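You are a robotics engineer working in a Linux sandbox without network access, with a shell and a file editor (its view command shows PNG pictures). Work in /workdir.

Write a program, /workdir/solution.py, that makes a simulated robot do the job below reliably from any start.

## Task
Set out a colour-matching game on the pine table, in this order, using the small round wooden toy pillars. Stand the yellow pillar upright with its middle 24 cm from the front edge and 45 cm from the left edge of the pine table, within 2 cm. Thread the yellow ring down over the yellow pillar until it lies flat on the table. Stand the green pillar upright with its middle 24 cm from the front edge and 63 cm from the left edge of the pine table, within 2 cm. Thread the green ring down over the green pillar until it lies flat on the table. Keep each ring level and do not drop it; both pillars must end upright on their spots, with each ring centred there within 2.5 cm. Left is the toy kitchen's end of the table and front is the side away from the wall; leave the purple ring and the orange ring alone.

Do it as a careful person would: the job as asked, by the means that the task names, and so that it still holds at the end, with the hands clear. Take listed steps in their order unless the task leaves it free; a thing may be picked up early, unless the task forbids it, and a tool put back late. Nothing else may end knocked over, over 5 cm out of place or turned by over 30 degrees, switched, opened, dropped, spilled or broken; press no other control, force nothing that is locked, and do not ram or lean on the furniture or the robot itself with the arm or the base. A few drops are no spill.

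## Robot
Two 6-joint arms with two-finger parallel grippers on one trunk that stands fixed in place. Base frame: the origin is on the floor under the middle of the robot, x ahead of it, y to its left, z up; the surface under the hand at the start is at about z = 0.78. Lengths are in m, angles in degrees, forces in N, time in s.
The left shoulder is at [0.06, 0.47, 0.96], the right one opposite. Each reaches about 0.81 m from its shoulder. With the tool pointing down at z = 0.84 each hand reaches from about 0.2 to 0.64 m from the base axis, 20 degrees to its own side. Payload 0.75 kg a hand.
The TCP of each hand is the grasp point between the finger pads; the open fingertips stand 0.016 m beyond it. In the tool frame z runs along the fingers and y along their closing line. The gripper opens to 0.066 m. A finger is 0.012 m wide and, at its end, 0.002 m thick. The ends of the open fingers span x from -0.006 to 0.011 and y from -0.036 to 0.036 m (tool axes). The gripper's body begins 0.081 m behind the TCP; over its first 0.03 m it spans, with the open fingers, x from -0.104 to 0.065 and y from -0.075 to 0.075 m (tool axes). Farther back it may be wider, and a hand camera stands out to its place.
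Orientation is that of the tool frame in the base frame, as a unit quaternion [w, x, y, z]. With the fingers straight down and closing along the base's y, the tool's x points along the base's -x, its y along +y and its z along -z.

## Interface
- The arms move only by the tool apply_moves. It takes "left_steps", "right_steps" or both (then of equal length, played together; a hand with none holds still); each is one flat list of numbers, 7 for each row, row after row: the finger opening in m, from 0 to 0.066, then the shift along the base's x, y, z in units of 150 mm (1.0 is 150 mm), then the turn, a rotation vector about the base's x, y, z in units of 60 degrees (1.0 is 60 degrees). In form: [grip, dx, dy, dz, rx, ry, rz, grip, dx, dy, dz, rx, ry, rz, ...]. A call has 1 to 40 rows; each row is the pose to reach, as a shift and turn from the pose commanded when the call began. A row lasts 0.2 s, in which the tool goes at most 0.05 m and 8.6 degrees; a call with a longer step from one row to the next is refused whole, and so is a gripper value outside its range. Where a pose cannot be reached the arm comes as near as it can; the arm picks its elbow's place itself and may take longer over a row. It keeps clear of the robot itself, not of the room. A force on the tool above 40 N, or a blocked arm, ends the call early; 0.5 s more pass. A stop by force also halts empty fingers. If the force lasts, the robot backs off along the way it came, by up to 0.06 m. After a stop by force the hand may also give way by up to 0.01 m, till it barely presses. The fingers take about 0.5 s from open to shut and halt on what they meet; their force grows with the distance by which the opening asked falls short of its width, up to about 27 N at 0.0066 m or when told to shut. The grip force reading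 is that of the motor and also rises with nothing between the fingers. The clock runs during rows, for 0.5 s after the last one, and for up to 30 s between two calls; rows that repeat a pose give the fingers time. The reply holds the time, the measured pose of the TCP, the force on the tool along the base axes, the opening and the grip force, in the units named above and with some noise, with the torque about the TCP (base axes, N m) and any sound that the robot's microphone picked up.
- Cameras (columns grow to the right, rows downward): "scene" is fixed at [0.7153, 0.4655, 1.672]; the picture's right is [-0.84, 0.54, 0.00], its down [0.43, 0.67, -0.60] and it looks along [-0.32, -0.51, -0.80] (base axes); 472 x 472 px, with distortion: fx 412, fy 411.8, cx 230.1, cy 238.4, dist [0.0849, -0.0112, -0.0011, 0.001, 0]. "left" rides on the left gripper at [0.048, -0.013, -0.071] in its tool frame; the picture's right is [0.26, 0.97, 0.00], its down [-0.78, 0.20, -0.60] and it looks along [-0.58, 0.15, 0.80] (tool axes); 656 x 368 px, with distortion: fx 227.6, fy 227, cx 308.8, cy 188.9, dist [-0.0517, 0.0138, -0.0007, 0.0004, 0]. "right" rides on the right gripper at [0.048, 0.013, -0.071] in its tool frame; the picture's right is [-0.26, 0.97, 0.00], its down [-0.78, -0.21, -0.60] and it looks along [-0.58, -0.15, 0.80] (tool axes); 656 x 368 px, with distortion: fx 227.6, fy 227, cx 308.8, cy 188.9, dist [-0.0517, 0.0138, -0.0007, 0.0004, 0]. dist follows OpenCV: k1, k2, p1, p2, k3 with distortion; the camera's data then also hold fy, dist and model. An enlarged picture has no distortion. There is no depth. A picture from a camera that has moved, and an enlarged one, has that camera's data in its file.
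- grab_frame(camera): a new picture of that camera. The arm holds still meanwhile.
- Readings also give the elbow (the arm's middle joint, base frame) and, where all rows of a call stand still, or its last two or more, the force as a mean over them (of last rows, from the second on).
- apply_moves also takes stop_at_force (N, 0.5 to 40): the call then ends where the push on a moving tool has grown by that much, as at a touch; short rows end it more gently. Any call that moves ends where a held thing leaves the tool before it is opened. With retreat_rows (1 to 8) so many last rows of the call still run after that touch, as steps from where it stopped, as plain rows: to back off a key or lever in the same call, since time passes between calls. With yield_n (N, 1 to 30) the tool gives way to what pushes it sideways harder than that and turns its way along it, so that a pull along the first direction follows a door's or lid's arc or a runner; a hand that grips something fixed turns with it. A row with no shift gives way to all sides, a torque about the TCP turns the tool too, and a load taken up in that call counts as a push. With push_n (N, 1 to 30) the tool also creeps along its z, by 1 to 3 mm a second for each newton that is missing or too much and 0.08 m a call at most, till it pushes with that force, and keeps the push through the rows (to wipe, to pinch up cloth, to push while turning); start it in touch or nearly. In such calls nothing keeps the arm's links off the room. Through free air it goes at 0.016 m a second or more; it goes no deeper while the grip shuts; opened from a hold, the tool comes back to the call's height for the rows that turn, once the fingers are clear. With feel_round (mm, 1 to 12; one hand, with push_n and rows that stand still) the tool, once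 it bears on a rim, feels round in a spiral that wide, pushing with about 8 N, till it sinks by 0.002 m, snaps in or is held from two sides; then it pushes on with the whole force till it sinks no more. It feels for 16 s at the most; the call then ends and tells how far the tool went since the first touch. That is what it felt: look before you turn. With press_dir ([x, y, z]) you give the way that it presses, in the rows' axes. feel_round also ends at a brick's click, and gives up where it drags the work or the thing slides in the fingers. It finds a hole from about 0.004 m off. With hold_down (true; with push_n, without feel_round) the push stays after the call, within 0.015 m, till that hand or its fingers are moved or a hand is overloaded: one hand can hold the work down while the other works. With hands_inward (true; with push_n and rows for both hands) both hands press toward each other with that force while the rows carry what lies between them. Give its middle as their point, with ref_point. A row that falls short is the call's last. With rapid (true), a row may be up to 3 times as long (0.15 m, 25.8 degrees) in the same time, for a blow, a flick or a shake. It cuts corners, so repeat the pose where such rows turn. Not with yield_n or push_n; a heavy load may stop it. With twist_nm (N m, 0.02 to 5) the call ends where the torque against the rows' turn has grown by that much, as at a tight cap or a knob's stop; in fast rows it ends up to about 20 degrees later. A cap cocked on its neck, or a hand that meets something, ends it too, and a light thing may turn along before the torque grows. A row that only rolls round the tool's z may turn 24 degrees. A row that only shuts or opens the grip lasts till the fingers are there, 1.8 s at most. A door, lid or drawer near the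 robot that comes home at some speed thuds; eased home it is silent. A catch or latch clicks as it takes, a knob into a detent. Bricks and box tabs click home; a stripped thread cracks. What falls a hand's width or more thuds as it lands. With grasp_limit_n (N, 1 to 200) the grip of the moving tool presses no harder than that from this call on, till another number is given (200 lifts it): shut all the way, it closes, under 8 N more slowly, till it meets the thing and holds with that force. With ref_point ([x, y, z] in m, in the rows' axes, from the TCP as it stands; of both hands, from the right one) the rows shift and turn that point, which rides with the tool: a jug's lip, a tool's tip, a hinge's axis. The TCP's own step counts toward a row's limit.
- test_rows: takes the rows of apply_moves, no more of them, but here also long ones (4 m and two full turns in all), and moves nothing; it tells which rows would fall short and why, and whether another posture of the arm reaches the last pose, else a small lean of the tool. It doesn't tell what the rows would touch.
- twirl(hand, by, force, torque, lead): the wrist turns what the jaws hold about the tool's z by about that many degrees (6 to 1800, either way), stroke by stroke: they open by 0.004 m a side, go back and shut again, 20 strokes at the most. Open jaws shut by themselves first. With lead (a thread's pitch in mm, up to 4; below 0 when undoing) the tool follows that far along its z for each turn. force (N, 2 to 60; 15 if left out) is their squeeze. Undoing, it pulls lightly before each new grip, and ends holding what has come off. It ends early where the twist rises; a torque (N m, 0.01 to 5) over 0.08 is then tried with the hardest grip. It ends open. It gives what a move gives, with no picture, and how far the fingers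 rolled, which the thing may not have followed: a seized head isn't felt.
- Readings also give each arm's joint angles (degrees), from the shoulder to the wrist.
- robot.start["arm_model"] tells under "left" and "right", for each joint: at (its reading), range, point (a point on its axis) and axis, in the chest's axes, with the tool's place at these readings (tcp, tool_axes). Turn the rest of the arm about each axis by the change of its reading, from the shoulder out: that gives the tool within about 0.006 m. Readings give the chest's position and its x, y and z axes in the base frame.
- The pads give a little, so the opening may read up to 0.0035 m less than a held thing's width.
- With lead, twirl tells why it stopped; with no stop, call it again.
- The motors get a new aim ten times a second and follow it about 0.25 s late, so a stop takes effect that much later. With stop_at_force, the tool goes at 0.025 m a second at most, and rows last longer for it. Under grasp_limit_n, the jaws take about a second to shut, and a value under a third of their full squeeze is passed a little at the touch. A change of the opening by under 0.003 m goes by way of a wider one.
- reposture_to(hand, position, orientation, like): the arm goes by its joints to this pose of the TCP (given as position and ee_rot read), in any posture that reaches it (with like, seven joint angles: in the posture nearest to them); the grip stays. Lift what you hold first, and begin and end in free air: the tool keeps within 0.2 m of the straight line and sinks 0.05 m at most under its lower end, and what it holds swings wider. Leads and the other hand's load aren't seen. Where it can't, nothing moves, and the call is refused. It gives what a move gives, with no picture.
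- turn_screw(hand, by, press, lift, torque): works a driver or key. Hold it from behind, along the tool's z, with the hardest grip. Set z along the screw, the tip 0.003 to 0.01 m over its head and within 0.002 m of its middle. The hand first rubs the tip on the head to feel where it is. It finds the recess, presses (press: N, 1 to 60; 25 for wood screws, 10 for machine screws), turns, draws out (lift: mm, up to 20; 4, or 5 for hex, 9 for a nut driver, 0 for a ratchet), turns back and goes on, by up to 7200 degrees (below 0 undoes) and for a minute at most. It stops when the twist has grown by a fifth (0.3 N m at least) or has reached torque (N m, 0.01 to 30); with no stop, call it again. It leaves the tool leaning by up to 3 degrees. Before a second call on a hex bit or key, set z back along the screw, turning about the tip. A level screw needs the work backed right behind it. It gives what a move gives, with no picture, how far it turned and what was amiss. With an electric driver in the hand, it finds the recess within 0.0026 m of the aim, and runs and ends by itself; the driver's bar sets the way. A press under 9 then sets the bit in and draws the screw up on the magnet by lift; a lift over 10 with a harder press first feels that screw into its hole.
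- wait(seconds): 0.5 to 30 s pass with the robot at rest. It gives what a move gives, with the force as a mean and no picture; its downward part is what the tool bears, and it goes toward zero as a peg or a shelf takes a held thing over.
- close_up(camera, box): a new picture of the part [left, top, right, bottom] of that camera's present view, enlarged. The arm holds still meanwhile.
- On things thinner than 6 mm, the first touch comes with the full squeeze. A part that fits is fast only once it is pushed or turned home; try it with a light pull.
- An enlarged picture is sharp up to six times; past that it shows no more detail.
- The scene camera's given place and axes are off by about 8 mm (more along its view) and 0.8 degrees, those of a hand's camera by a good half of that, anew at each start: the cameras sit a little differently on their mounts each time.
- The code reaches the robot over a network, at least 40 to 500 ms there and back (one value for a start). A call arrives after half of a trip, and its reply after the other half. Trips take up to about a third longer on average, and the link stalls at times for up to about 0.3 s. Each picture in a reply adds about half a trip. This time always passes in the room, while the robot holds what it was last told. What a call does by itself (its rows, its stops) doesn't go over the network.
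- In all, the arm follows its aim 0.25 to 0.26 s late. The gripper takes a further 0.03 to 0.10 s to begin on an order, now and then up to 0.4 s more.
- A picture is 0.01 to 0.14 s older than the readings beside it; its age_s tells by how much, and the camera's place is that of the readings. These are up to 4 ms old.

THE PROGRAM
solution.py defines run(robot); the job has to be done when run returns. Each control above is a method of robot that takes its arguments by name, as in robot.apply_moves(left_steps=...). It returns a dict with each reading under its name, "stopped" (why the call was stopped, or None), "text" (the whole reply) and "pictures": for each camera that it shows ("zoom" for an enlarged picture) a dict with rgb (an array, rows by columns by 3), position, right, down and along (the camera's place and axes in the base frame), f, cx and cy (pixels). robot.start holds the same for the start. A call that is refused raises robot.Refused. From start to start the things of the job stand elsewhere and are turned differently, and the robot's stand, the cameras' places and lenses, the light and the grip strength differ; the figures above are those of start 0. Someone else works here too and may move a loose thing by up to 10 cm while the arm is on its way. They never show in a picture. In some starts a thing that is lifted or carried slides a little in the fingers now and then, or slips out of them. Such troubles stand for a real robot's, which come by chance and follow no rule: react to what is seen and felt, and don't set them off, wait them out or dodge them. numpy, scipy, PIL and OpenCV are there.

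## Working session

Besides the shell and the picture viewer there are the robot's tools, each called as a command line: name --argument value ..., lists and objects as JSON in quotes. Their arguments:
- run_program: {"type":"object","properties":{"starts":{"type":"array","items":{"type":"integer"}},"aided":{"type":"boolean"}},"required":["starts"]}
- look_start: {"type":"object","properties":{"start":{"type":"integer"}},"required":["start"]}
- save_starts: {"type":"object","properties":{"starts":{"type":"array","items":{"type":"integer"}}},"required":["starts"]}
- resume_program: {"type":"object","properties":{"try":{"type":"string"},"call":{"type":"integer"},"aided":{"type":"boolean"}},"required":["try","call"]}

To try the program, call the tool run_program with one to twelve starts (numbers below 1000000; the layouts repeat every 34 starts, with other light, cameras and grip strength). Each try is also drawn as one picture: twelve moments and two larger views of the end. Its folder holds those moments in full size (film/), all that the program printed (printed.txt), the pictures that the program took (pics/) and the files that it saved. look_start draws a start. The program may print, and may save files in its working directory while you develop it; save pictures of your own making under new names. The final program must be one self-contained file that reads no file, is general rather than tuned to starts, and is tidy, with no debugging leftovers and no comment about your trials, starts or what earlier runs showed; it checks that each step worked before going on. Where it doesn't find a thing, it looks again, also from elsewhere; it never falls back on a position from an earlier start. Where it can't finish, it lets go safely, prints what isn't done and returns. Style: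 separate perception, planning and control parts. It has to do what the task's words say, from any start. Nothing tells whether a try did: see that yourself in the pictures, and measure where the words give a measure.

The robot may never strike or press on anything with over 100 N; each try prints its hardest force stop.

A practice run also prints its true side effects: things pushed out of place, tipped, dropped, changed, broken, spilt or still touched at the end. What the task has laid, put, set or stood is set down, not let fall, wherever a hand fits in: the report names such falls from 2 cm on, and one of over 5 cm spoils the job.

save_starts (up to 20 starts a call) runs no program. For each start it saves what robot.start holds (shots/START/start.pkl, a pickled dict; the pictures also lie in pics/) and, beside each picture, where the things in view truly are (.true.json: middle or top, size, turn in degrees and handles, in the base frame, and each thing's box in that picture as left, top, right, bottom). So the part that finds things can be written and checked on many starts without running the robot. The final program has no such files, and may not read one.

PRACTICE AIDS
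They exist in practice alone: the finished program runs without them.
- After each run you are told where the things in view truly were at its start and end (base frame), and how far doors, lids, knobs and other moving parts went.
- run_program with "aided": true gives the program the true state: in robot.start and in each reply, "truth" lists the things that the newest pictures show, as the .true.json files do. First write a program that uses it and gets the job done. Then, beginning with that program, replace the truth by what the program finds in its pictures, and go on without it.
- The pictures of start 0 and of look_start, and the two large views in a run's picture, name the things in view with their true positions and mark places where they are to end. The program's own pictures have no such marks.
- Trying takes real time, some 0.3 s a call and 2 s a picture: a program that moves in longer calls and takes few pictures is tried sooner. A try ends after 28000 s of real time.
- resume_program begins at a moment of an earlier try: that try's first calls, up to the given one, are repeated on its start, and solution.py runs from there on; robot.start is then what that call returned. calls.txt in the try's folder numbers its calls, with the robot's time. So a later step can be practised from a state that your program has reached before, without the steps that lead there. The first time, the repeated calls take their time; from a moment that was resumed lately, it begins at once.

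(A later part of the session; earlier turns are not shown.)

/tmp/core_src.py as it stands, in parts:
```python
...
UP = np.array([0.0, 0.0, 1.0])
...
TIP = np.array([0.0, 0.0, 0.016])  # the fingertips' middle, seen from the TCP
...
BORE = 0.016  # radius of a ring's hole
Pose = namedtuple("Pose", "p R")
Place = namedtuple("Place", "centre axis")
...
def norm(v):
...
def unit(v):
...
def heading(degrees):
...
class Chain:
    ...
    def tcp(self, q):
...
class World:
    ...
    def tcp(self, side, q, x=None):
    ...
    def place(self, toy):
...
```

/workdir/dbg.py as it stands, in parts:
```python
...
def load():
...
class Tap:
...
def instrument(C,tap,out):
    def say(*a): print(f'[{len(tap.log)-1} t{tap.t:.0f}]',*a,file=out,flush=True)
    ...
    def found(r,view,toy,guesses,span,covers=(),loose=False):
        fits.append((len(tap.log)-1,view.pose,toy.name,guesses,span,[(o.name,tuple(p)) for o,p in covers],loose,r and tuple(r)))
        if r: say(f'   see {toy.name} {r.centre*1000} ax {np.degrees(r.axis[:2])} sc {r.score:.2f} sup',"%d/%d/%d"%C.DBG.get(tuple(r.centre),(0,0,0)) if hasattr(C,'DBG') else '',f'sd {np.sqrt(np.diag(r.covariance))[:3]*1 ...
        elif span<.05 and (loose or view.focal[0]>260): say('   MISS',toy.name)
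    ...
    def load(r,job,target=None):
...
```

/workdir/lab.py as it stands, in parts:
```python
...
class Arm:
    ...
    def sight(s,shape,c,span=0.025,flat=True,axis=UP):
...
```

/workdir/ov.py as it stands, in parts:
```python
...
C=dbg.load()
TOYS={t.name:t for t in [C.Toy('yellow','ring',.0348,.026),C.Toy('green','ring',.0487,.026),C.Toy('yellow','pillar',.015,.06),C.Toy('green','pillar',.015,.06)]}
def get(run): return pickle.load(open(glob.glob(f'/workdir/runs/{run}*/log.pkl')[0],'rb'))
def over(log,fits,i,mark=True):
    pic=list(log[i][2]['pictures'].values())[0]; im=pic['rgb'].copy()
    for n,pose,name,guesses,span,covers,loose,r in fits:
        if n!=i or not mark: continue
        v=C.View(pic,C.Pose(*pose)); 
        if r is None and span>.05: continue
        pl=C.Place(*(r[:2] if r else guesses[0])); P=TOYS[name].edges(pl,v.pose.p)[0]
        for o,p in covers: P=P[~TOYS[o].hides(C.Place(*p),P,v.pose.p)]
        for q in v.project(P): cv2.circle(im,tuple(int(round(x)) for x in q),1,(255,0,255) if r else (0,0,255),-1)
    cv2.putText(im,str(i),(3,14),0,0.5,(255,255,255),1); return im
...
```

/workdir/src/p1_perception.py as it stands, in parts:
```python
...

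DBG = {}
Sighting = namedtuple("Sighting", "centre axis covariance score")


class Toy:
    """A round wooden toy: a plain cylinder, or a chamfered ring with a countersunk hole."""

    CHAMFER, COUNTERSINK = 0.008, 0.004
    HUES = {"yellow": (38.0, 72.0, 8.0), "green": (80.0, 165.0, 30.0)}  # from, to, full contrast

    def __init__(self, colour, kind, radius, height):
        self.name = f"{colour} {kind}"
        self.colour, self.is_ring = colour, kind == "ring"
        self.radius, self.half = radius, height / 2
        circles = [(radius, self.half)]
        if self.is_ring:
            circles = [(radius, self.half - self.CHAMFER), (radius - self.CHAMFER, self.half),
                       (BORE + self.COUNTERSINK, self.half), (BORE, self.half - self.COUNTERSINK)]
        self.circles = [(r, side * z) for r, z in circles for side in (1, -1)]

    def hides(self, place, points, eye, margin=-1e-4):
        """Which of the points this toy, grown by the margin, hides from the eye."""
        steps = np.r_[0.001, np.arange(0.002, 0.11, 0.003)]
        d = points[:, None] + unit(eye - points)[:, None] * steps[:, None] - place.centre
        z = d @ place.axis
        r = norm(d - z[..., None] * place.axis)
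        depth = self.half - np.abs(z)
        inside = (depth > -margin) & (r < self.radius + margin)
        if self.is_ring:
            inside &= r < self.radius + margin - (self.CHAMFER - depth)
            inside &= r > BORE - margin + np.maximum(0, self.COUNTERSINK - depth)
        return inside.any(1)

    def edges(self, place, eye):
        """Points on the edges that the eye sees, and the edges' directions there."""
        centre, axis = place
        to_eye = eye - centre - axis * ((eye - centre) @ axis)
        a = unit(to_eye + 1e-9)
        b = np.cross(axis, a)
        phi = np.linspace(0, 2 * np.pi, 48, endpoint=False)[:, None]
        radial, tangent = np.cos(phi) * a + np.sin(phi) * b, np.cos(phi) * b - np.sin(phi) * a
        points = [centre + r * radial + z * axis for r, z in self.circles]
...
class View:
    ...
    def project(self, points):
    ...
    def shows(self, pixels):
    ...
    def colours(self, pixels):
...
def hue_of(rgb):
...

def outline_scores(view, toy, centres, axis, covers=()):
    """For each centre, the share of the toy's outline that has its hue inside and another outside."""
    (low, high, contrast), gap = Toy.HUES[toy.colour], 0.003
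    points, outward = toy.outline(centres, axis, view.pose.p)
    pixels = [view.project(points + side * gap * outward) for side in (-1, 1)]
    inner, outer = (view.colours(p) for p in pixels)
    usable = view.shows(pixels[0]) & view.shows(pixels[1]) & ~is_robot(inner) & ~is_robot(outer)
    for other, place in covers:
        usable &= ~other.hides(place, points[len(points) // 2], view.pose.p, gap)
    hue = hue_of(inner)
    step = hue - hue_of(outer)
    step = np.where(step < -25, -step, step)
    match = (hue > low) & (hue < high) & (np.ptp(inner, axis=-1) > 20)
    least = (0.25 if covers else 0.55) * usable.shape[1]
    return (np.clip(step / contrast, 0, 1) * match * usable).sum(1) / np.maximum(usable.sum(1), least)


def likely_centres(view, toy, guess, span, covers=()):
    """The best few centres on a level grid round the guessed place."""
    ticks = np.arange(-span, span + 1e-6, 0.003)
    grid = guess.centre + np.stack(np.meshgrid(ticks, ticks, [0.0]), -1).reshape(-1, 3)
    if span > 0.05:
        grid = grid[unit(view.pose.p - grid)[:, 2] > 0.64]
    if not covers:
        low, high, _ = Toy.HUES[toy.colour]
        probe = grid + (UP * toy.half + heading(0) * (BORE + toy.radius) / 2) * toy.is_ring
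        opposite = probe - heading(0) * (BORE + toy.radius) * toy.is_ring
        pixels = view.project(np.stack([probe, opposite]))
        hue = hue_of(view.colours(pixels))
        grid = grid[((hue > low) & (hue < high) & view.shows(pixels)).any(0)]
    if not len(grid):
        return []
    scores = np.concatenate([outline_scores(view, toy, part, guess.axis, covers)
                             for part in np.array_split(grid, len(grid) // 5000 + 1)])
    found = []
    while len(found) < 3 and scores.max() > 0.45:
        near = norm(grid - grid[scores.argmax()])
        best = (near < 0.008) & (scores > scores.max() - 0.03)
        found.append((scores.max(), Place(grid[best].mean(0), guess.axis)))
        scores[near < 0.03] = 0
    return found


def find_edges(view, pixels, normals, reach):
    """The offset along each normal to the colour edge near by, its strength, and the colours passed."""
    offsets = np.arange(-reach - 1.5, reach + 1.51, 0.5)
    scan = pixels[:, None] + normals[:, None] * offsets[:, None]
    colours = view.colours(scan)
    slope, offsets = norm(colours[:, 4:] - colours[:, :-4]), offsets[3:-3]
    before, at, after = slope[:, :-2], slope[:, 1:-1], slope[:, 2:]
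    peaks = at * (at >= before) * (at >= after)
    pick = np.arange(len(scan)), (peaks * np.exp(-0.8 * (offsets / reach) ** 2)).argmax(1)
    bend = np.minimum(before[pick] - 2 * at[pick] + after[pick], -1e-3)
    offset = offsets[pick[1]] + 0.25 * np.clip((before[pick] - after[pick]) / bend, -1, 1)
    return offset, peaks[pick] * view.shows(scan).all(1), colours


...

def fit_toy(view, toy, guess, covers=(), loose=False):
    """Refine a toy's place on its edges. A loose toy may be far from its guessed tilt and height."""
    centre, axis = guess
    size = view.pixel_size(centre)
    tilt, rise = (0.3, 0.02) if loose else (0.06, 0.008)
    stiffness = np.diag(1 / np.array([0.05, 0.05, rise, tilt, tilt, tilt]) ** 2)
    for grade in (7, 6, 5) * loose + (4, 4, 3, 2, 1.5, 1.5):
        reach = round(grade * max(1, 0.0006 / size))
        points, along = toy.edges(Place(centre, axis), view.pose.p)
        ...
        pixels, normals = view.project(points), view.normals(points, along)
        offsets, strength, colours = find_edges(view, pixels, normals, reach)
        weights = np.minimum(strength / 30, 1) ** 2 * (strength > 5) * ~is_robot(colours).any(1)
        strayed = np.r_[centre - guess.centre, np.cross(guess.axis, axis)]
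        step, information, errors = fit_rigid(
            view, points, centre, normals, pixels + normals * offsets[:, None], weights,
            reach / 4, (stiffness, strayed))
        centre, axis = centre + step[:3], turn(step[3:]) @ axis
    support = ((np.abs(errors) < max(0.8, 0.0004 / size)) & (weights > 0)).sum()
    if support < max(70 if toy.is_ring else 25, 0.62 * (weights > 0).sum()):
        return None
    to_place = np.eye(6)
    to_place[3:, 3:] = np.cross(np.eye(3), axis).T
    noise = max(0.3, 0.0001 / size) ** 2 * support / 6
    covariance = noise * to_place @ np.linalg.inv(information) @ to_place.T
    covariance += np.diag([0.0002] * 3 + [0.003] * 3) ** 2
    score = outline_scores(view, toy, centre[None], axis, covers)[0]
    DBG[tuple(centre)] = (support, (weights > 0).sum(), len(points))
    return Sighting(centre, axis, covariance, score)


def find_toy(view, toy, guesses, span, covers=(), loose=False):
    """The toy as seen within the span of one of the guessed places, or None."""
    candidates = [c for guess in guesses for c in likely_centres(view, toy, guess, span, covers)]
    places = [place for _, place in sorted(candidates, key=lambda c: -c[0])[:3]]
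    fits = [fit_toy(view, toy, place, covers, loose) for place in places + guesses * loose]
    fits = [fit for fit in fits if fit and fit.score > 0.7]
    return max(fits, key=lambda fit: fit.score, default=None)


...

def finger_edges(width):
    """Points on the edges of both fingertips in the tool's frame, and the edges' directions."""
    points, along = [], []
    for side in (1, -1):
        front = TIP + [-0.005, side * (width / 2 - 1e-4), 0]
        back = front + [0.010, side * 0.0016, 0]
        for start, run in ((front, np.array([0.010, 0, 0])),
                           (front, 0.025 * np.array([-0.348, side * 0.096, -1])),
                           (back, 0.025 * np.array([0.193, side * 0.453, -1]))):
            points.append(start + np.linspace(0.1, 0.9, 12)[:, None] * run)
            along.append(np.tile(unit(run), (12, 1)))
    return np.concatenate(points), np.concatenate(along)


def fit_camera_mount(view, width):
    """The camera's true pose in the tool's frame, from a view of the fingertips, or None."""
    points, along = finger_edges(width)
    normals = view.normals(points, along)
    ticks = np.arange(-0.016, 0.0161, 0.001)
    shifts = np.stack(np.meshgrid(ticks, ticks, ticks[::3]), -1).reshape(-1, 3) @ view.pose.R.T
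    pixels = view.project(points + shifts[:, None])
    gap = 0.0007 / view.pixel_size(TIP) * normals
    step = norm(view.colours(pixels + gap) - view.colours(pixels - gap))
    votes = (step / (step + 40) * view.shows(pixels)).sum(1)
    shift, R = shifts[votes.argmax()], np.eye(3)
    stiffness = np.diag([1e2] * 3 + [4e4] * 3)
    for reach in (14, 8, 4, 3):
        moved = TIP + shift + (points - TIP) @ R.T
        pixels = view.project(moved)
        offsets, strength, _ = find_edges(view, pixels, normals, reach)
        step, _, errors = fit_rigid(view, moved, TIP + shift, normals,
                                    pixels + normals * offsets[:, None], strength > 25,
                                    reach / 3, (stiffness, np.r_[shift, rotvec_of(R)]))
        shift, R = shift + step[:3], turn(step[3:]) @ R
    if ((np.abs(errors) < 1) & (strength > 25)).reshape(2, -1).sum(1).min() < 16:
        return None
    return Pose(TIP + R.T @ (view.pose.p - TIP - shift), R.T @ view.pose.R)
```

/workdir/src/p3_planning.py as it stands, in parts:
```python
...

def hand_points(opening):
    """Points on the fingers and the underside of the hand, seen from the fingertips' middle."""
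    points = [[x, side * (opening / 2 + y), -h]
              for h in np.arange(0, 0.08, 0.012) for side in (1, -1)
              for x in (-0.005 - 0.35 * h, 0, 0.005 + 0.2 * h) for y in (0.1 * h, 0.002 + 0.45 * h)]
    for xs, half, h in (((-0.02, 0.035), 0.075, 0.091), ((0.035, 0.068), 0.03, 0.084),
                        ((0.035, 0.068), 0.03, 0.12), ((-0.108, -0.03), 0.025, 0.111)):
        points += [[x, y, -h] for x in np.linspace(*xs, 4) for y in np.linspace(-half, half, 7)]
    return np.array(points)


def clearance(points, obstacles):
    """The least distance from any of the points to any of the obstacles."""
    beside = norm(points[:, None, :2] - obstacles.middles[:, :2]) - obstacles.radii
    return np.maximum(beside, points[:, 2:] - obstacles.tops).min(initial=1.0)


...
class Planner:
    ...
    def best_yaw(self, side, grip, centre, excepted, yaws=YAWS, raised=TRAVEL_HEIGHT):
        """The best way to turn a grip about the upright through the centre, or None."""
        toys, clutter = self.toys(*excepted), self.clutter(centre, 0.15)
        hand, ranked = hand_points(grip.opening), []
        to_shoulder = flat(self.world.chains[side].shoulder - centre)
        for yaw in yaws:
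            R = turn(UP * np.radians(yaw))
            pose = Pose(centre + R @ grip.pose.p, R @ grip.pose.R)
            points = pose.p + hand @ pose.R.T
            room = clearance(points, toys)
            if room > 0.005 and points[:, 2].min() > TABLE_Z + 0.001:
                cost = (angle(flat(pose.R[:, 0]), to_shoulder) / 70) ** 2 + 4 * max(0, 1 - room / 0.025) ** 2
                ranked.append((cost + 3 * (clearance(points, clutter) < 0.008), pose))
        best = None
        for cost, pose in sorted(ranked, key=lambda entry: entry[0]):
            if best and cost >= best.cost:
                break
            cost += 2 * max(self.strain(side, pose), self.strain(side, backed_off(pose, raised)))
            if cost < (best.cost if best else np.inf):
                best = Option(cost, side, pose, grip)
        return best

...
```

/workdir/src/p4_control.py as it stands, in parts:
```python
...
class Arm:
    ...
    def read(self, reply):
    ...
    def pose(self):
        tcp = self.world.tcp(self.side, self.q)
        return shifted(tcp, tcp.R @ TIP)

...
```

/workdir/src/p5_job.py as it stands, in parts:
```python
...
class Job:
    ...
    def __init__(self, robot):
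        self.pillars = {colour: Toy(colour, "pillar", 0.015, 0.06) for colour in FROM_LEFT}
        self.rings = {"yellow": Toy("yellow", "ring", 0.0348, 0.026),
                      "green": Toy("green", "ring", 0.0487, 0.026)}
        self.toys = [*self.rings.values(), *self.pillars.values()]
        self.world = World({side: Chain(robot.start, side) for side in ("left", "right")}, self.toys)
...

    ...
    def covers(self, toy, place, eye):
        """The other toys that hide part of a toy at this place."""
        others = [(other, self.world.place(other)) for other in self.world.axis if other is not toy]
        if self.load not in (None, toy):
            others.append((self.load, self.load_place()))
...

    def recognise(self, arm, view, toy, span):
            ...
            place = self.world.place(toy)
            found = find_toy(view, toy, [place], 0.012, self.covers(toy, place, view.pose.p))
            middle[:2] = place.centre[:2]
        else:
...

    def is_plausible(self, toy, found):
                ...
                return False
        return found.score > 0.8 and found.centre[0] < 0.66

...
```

View /workdir/view/m.png

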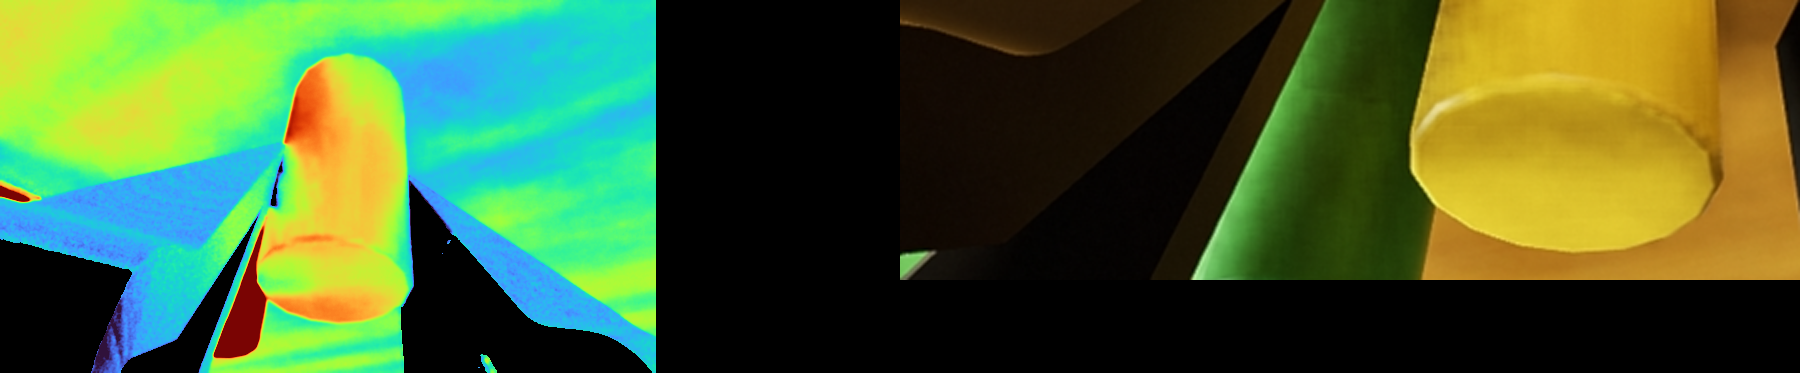

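```bash
cd /workdir; python3 - <<'E'
s=open('src/p1_perception.py').read()
s=s.replace('''Sighting = namedtuple("Sighting", "centre axis covariance score")

''','''Sighting = namedtuple("Sighting", "centre axis covariance score")


def sight_lines(points, eye):
    """Points along the way from each of the points toward the eye."""
    steps = np.r_[0.001, np.arange(0.002, 0.13, 0.003)]
    return points[:, None] + unit(eye - points)[:, None] * steps[:, None]


class Fingers(namedtuple("Fingers", "width")):
    """Two wedge-shaped fingers, described from the middle of their tips."""

    TIP_HALF, TIP_THICK = 0.005, 0.0016
    FRONT, BACK, INNER, OUTER = 0.348, 0.193, 0.096, 0.453  # slopes of the four faces

    def hides(self, pose, points, eye, margin):
        x, y, z = np.moveaxis((sight_lines(points, eye) - pose.p) @ pose.R, -1, 0)
        y = np.abs(y) - self.width / 2
        return ((z < margin) & (x > -self.TIP_HALF + self.FRONT * z - margin)
                & (x < self.TIP_HALF - self.BACK * z + margin) & (y > -self.INNER * z - margin)
                & (y < self.TIP_THICK - self.OUTER * z + margin)).any(1)

    def edges(self):
        """Points on the edges of both fingertips, and the edges' directions there."""
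        points, along = [], []
        for side in (1, -1):
            front = np.array([-self.TIP_HALF, side * self.width / 2, 0])
            back = front + [2 * self.TIP_HALF, side * self.TIP_THICK, 0]
            for start, run in ((front, np.array([2 * self.TIP_HALF, 0, 0])),
                               (front, 0.025 * np.array([-self.FRONT, side * self.INNER, -1])),
                               (back, 0.025 * np.array([self.BACK, side * self.OUTER, -1]))):
                points.append(start + np.linspace(0.1, 0.9, 12)[:, None] * run)
                along.append(np.tile(unit(run), (12, 1)))
        return np.concatenate(points), np.concatenate(along)

    def hull(self):
        """Points on the fingers and on the underside of the hand's body."""
        points = [[x, side * (self.width / 2 + y), -h]
                  for h in np.arange(0, 0.08, 0.012) for side in (1, -1)
                  for x in (-self.TIP_HALF - self.FRONT * h, 0, self.TIP_HALF + self.BACK * h)
                  for y in (self.INNER * h, self.TIP_THICK + self.OUTER * h)]
        for xs, half, h in (((-0.02, 0.035), 0.075, 0.091), ((0.035, 0.068), 0.03, 0.084),
                            ((0.035, 0.068), 0.03, 0.12), ((-0.108, -0.03), 0.025, 0.111)):
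            points += [[x, y, -h] for x in np.linspace(*xs, 4) for y in np.linspace(-half, half, 7)]
        return np.array(points)

''')
a=s.index('def finger_edges'); b=s.index('def fit_camera_mount'); s=s[:a]+s[b:]
s=s.replace("    points, along = finger_edges(width)\n","    points, along = Fingers(width).edges()\n    points = points + TIP\n")
s=s.replace('''        steps = np.r_[0.001, np.arange(0.002, 0.11, 0.003)]
        d = points[:, None] + unit(eye - points)[:, None] * steps[:, None] - place.centre
''','''        d = sight_lines(points, eye) - place.centre
''')
s=s.replace('"""A round wooden toy: a plain cylinder, or a chamfered ring with a countersunk hole."""','"""A round wooden toy: a pillar with bevelled ends, or a chamfered ring with a countersunk hole."""')
s=s.replace("CHAMFER, COUNTERSINK = 0.008, 0.004","BEVEL, CHAMFER, COUNTERSINK = 0.001, 0.008, 0.004").replace("(38.0, 72.0, 8.0)","(38.0, 72.0, 6.0)")
s=s.replace("circles = [(radius, self.half)]","circles = [(radius - self.BEVEL / 2, self.half - self.BEVEL / 2)]")
s=s.replace('''        if self.is_ring:
            inside &= r < self.radius + margin - (self.CHAMFER - depth)
''','''        inside &= r < self.radius + margin + depth - (self.CHAMFER if self.is_ring else self.BEVEL)
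        if self.is_ring:
''')
s=s.replace("def outline_scores(view, toy, centres, axis, covers=()):","def outline_scores(view, toy, centres, axis, covers, least):")
s=s.replace('''    """For each centre, the share of the toy's outline that has its hue inside and another outside."""''','''    """For each centre, the share of the toy's outline that has its hue inside and another outside.

    covers are the (thing, place)s in the way; an outline of which less than the share least is in
    sight scores less.
    """''')
s=s.replace('''    least = (0.25 if covers else 0.55) * usable.shape[1]
    return (np.clip(step / contrast, 0, 1) * match * usable).sum(1) / np.maximum(usable.sum(1), least)''','''    return (np.clip(step / contrast, 0, 1) * match * usable).mean(1) / np.maximum(usable.mean(1), least)''')
a=s.index('def likely_centres'); b=s.index('def find_edges')
s=s[:a]+'''def likely_centres(view, toy, guess, span, covers):
    """The best few centres on a level grid round the guessed place."""
    ticks = np.arange(-span, span + 1e-6, 0.003)
    grid = guess.centre + np.stack(np.meshgrid(ticks, ticks, [0.0]), -1).reshape(-1, 3)
    if span > NEAR:
        low, high, _ = Toy.HUES[toy.colour]
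        probes = (UP * toy.half + np.outer([1, -1], heading(0)) * (BORE + toy.radius) / 2) * toy.is_ring
        pixels = view.project(grid + probes[:, None])
        hue = hue_of(view.colours(pixels))
        from_above = unit(view.pose.p - grid)[:, 2] > 0.6
        grid, covers = grid[from_above & ((hue > low) & (hue < high) & view.shows(pixels)).any(0)], ()
    if not len(grid):
        return []
    scores = np.concatenate([outline_scores(view, toy, part, guess.axis, covers, 0.25)
                             for part in np.array_split(grid, len(grid) // 5000 + 1)])
    found = []
    while len(found) < 3 and scores.max() > 0.45:
        near = norm(grid - grid[scores.argmax()])
        best = (near < 0.008) & (scores > scores.max() - 0.03)
        found.append((scores.max(), Place(grid[best].mean(0), guess.axis)))
        scores[near < 0.03] = 0
    return found


'''+s[b:]
s=s.replace("covers, 0.25)\n                             for part","covers, least_share(span))\n                             for part")
s=s.replace('''def likely_centres(''','''def least_share(span):
    """A toy that is sought far and wide must be in plain sight."""
    return 0.75 if span > NEAR else 0.25


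def likely_centres(''')
s=s.replace('DBG = {}\n','DBG = {}\nNEAR = 0.015  # how far from its known place a toy is sought first\n\n')
s=s.replace("def fit_toy(view, toy, guess, covers=(), loose=False):","def fit_toy(view, toy, guess, covers, least, loose):")
s=s.replace("max(0.8, 0.0004 / size)","max(0.8, 0.0006 / size)").replace("axis, covers)[0]","axis, covers, least)[0]")
s=s.replace('''    fits = [fit_toy(view, toy, place, covers, loose) for place in places + guesses * loose]
    fits = [fit for fit in fits if fit and fit.score > 0.7]''','''    fits = [fit_toy(view, toy, place, covers, least_share(span), loose) for place in places + guesses * loose]
    fits = [fit for fit in fits if fit and fit.score > (0.8 if span > NEAR else 0.55)]''')
open('src/p1_perception.py','w').write(s)
s=open('src/p3_planning.py').read()
a=s.index('def hand_points'); b=s.index('def clearance'); s=s[:a]+s[b:]
s=s.replace("hand_points(grip.opening)","Fingers(grip.opening).hull()").replace("hand_points(opening)","Fingers(opening).hull()")
open('src/p3_planning.py','w').write(s)
s=open('src/p4_control.py').read()
s=s.replace('''        tcp = self.world.tcp(self.side, self.q)
        view = self.view(tcp.p + finger_edges(self.width)[0][[0, 11, 36, 47]] @ tcp.R.T, 0.024)''','''        view = self.view(self.pose.p + Fingers(self.width).edges()[0][[0, 11, 36, 47]] @ self.pose.R.T, 0.024)''')
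open('src/p4_control.py','w').write(s)
s=open('src/p5_job.py').read()
s=s.replace('''        """The other toys that hide part of a toy at this place."""
        others = [(other, self.world.place(other)) for other in self.world.axis if other is not toy]
''','''        """The fingers and the other toys that hide part of a toy at this place."""
        others = [(other, self.world.place(other)) for other in self.world.axis if other is not toy]
        others += [(Fingers(arm.width), arm.pose) for arm in self.arms.values()]
''')
s=s.replace("find_toy(view, toy, [place], 0.012,","find_toy(view, toy, [place], NEAR,").replace("found.score > 0.8 and found.centre[0] < 0.66","found.centre[0] < 0.66")
s=s.replace('Toy(colour, "pillar", 0.015, 0.06)','Toy(colour, "pillar", 0.0149, 0.06)')
open('src/p5_job.py','w').write(s)
s=open('dbg.py').read()
s=s.replace("[(o.name,tuple(p)) for o,p in covers]","[(getattr(o,'name',None) or o.width,tuple(p)) for o,p in covers]").replace("if r: say(f'   see","if r: say(f'   see").replace("'cov' if covers else ''","")
open('dbg.py','w').write(s)
s=open('ov.py').read()
s=s.replace("for o,p in covers: P=P[~TOYS[o].hides(C.Place(*p),P,v.pose.p)]","for o,p in mk(covers): P=P[~o.hides(p,P,v.pose.p,0.0015)]").replace("def get(","def mk(covers): return [(TOYS[o],C.Place(*p)) if isinstance(o,str) else (C.Fingers(o),C.Pose(*p)) for o,p in covers]\ndef get(").replace(".015,.06",".0149,.06")
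open('ov.py','w').write(s)
E
grep -n "'cov'\|true(toy" dbg.py | cut -c1-60; python3 -c "import dbg;dbg.load()"
```

```text
19:    def true(toy,c):
34:        if r: say(f'   see {toy.name} {r.centre*1000} ax 
```

run_program --starts '[0]' --aided true

```text
start 0: the program ran to its end; ended at 71 s after 57 calls; force stops 0; side effects: stack ring is still touched; picture: runs/013_start0/film.png
truly, at the start (base frame, m): toy pillar middle [0.379, 0.08, 0.81], turned 107.0 degrees; pine table top [0.47, -0.245, 0.78], turned -90.0 degrees; stacking ring middle [0.391, 0.235, 0.793], turned 44.0 degrees; toy pillar middle [0.396, 0.027, 0.81], turned -36.0 degrees; stacking ring middle [0.368, -0.092, 0.793], turned 45.0 degrees; letter block X middle [0.486, -0.35, 0.799], turned -90.0 degrees; letter block V middle [0.555, -0.333, 0.799], turned -90.0 degrees; letter block W middle [0.386, -0.43, 0.799], turned -90.0 degrees; board book middle [0.646, -0.3, 0.788], turned -90.0 degrees; letter block Y middle [0.506, -0.43, 0.799], turned -90.0 degrees
truly, at the end (base frame, m): toy pillar middle [0.482, 0.112, 0.81], turned 106.0 degrees; pine table top [0.47, -0.245, 0.78], turned -90.0 degrees; stacking ring middle [0.4, 0.235, 0.806], turned 59.0 degrees; toy pillar middle [0.396, 0.027, 0.81], turned -36.0 degrees; stacking ring middle [0.368, -0.092, 0.793], turned 45.0 degrees; letter block W middle [0.386, -0.43, 0.799], turned -90.0 degrees; letter block X middle [0.486, -0.35, 0.799], turned -90.0 degrees; letter block Y middle [0.506, -0.43, 0.799], turned -90.0 degrees; board book middle [0.426, -0.56, 0.788], turned -84.0 degrees; letter block V middle [0.555, -0.333, 0.799], turned -90.0 degrees; toy car middle [0.679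, 0.46, 0.802], turned -60.0 degrees; toy van middle [0.741, 0.341, 0.802], turned -110.0 degrees; wax crayon middle [0.6, -0.52, 0.786], turned -87.0 degrees; wax crayon middle [0.59, -0.55, 0.786], turned -92.0 degrees; wax crayon middle [0.58, -0.58, 0.786], turned -83.0 degrees; wax crayon middle [0.57, -0.61, 0.786], turned -87.0 degrees
^^^^^^^^^^^^^^^^^^^^^^^^^^^^^
  File "/workdir/dbg.py", line 27, in g
    r=f(*a,**k)
  File "/tmp/core_src.py", line 1156, in carry
    self.check_load()
    ~~~~~~~~~~~~~~~^^
  File "/workdir/dbg.py", line 27, in g
    r=f(*a,**k)
  File "/tmp/core_src.py", line 1130, in check_load
    raise Setback(f"the {toy.name} is not seen in the hand")
core.Setback: the yellow ring is not seen in the hand

calls 58 time 70.7 cpu 7
```

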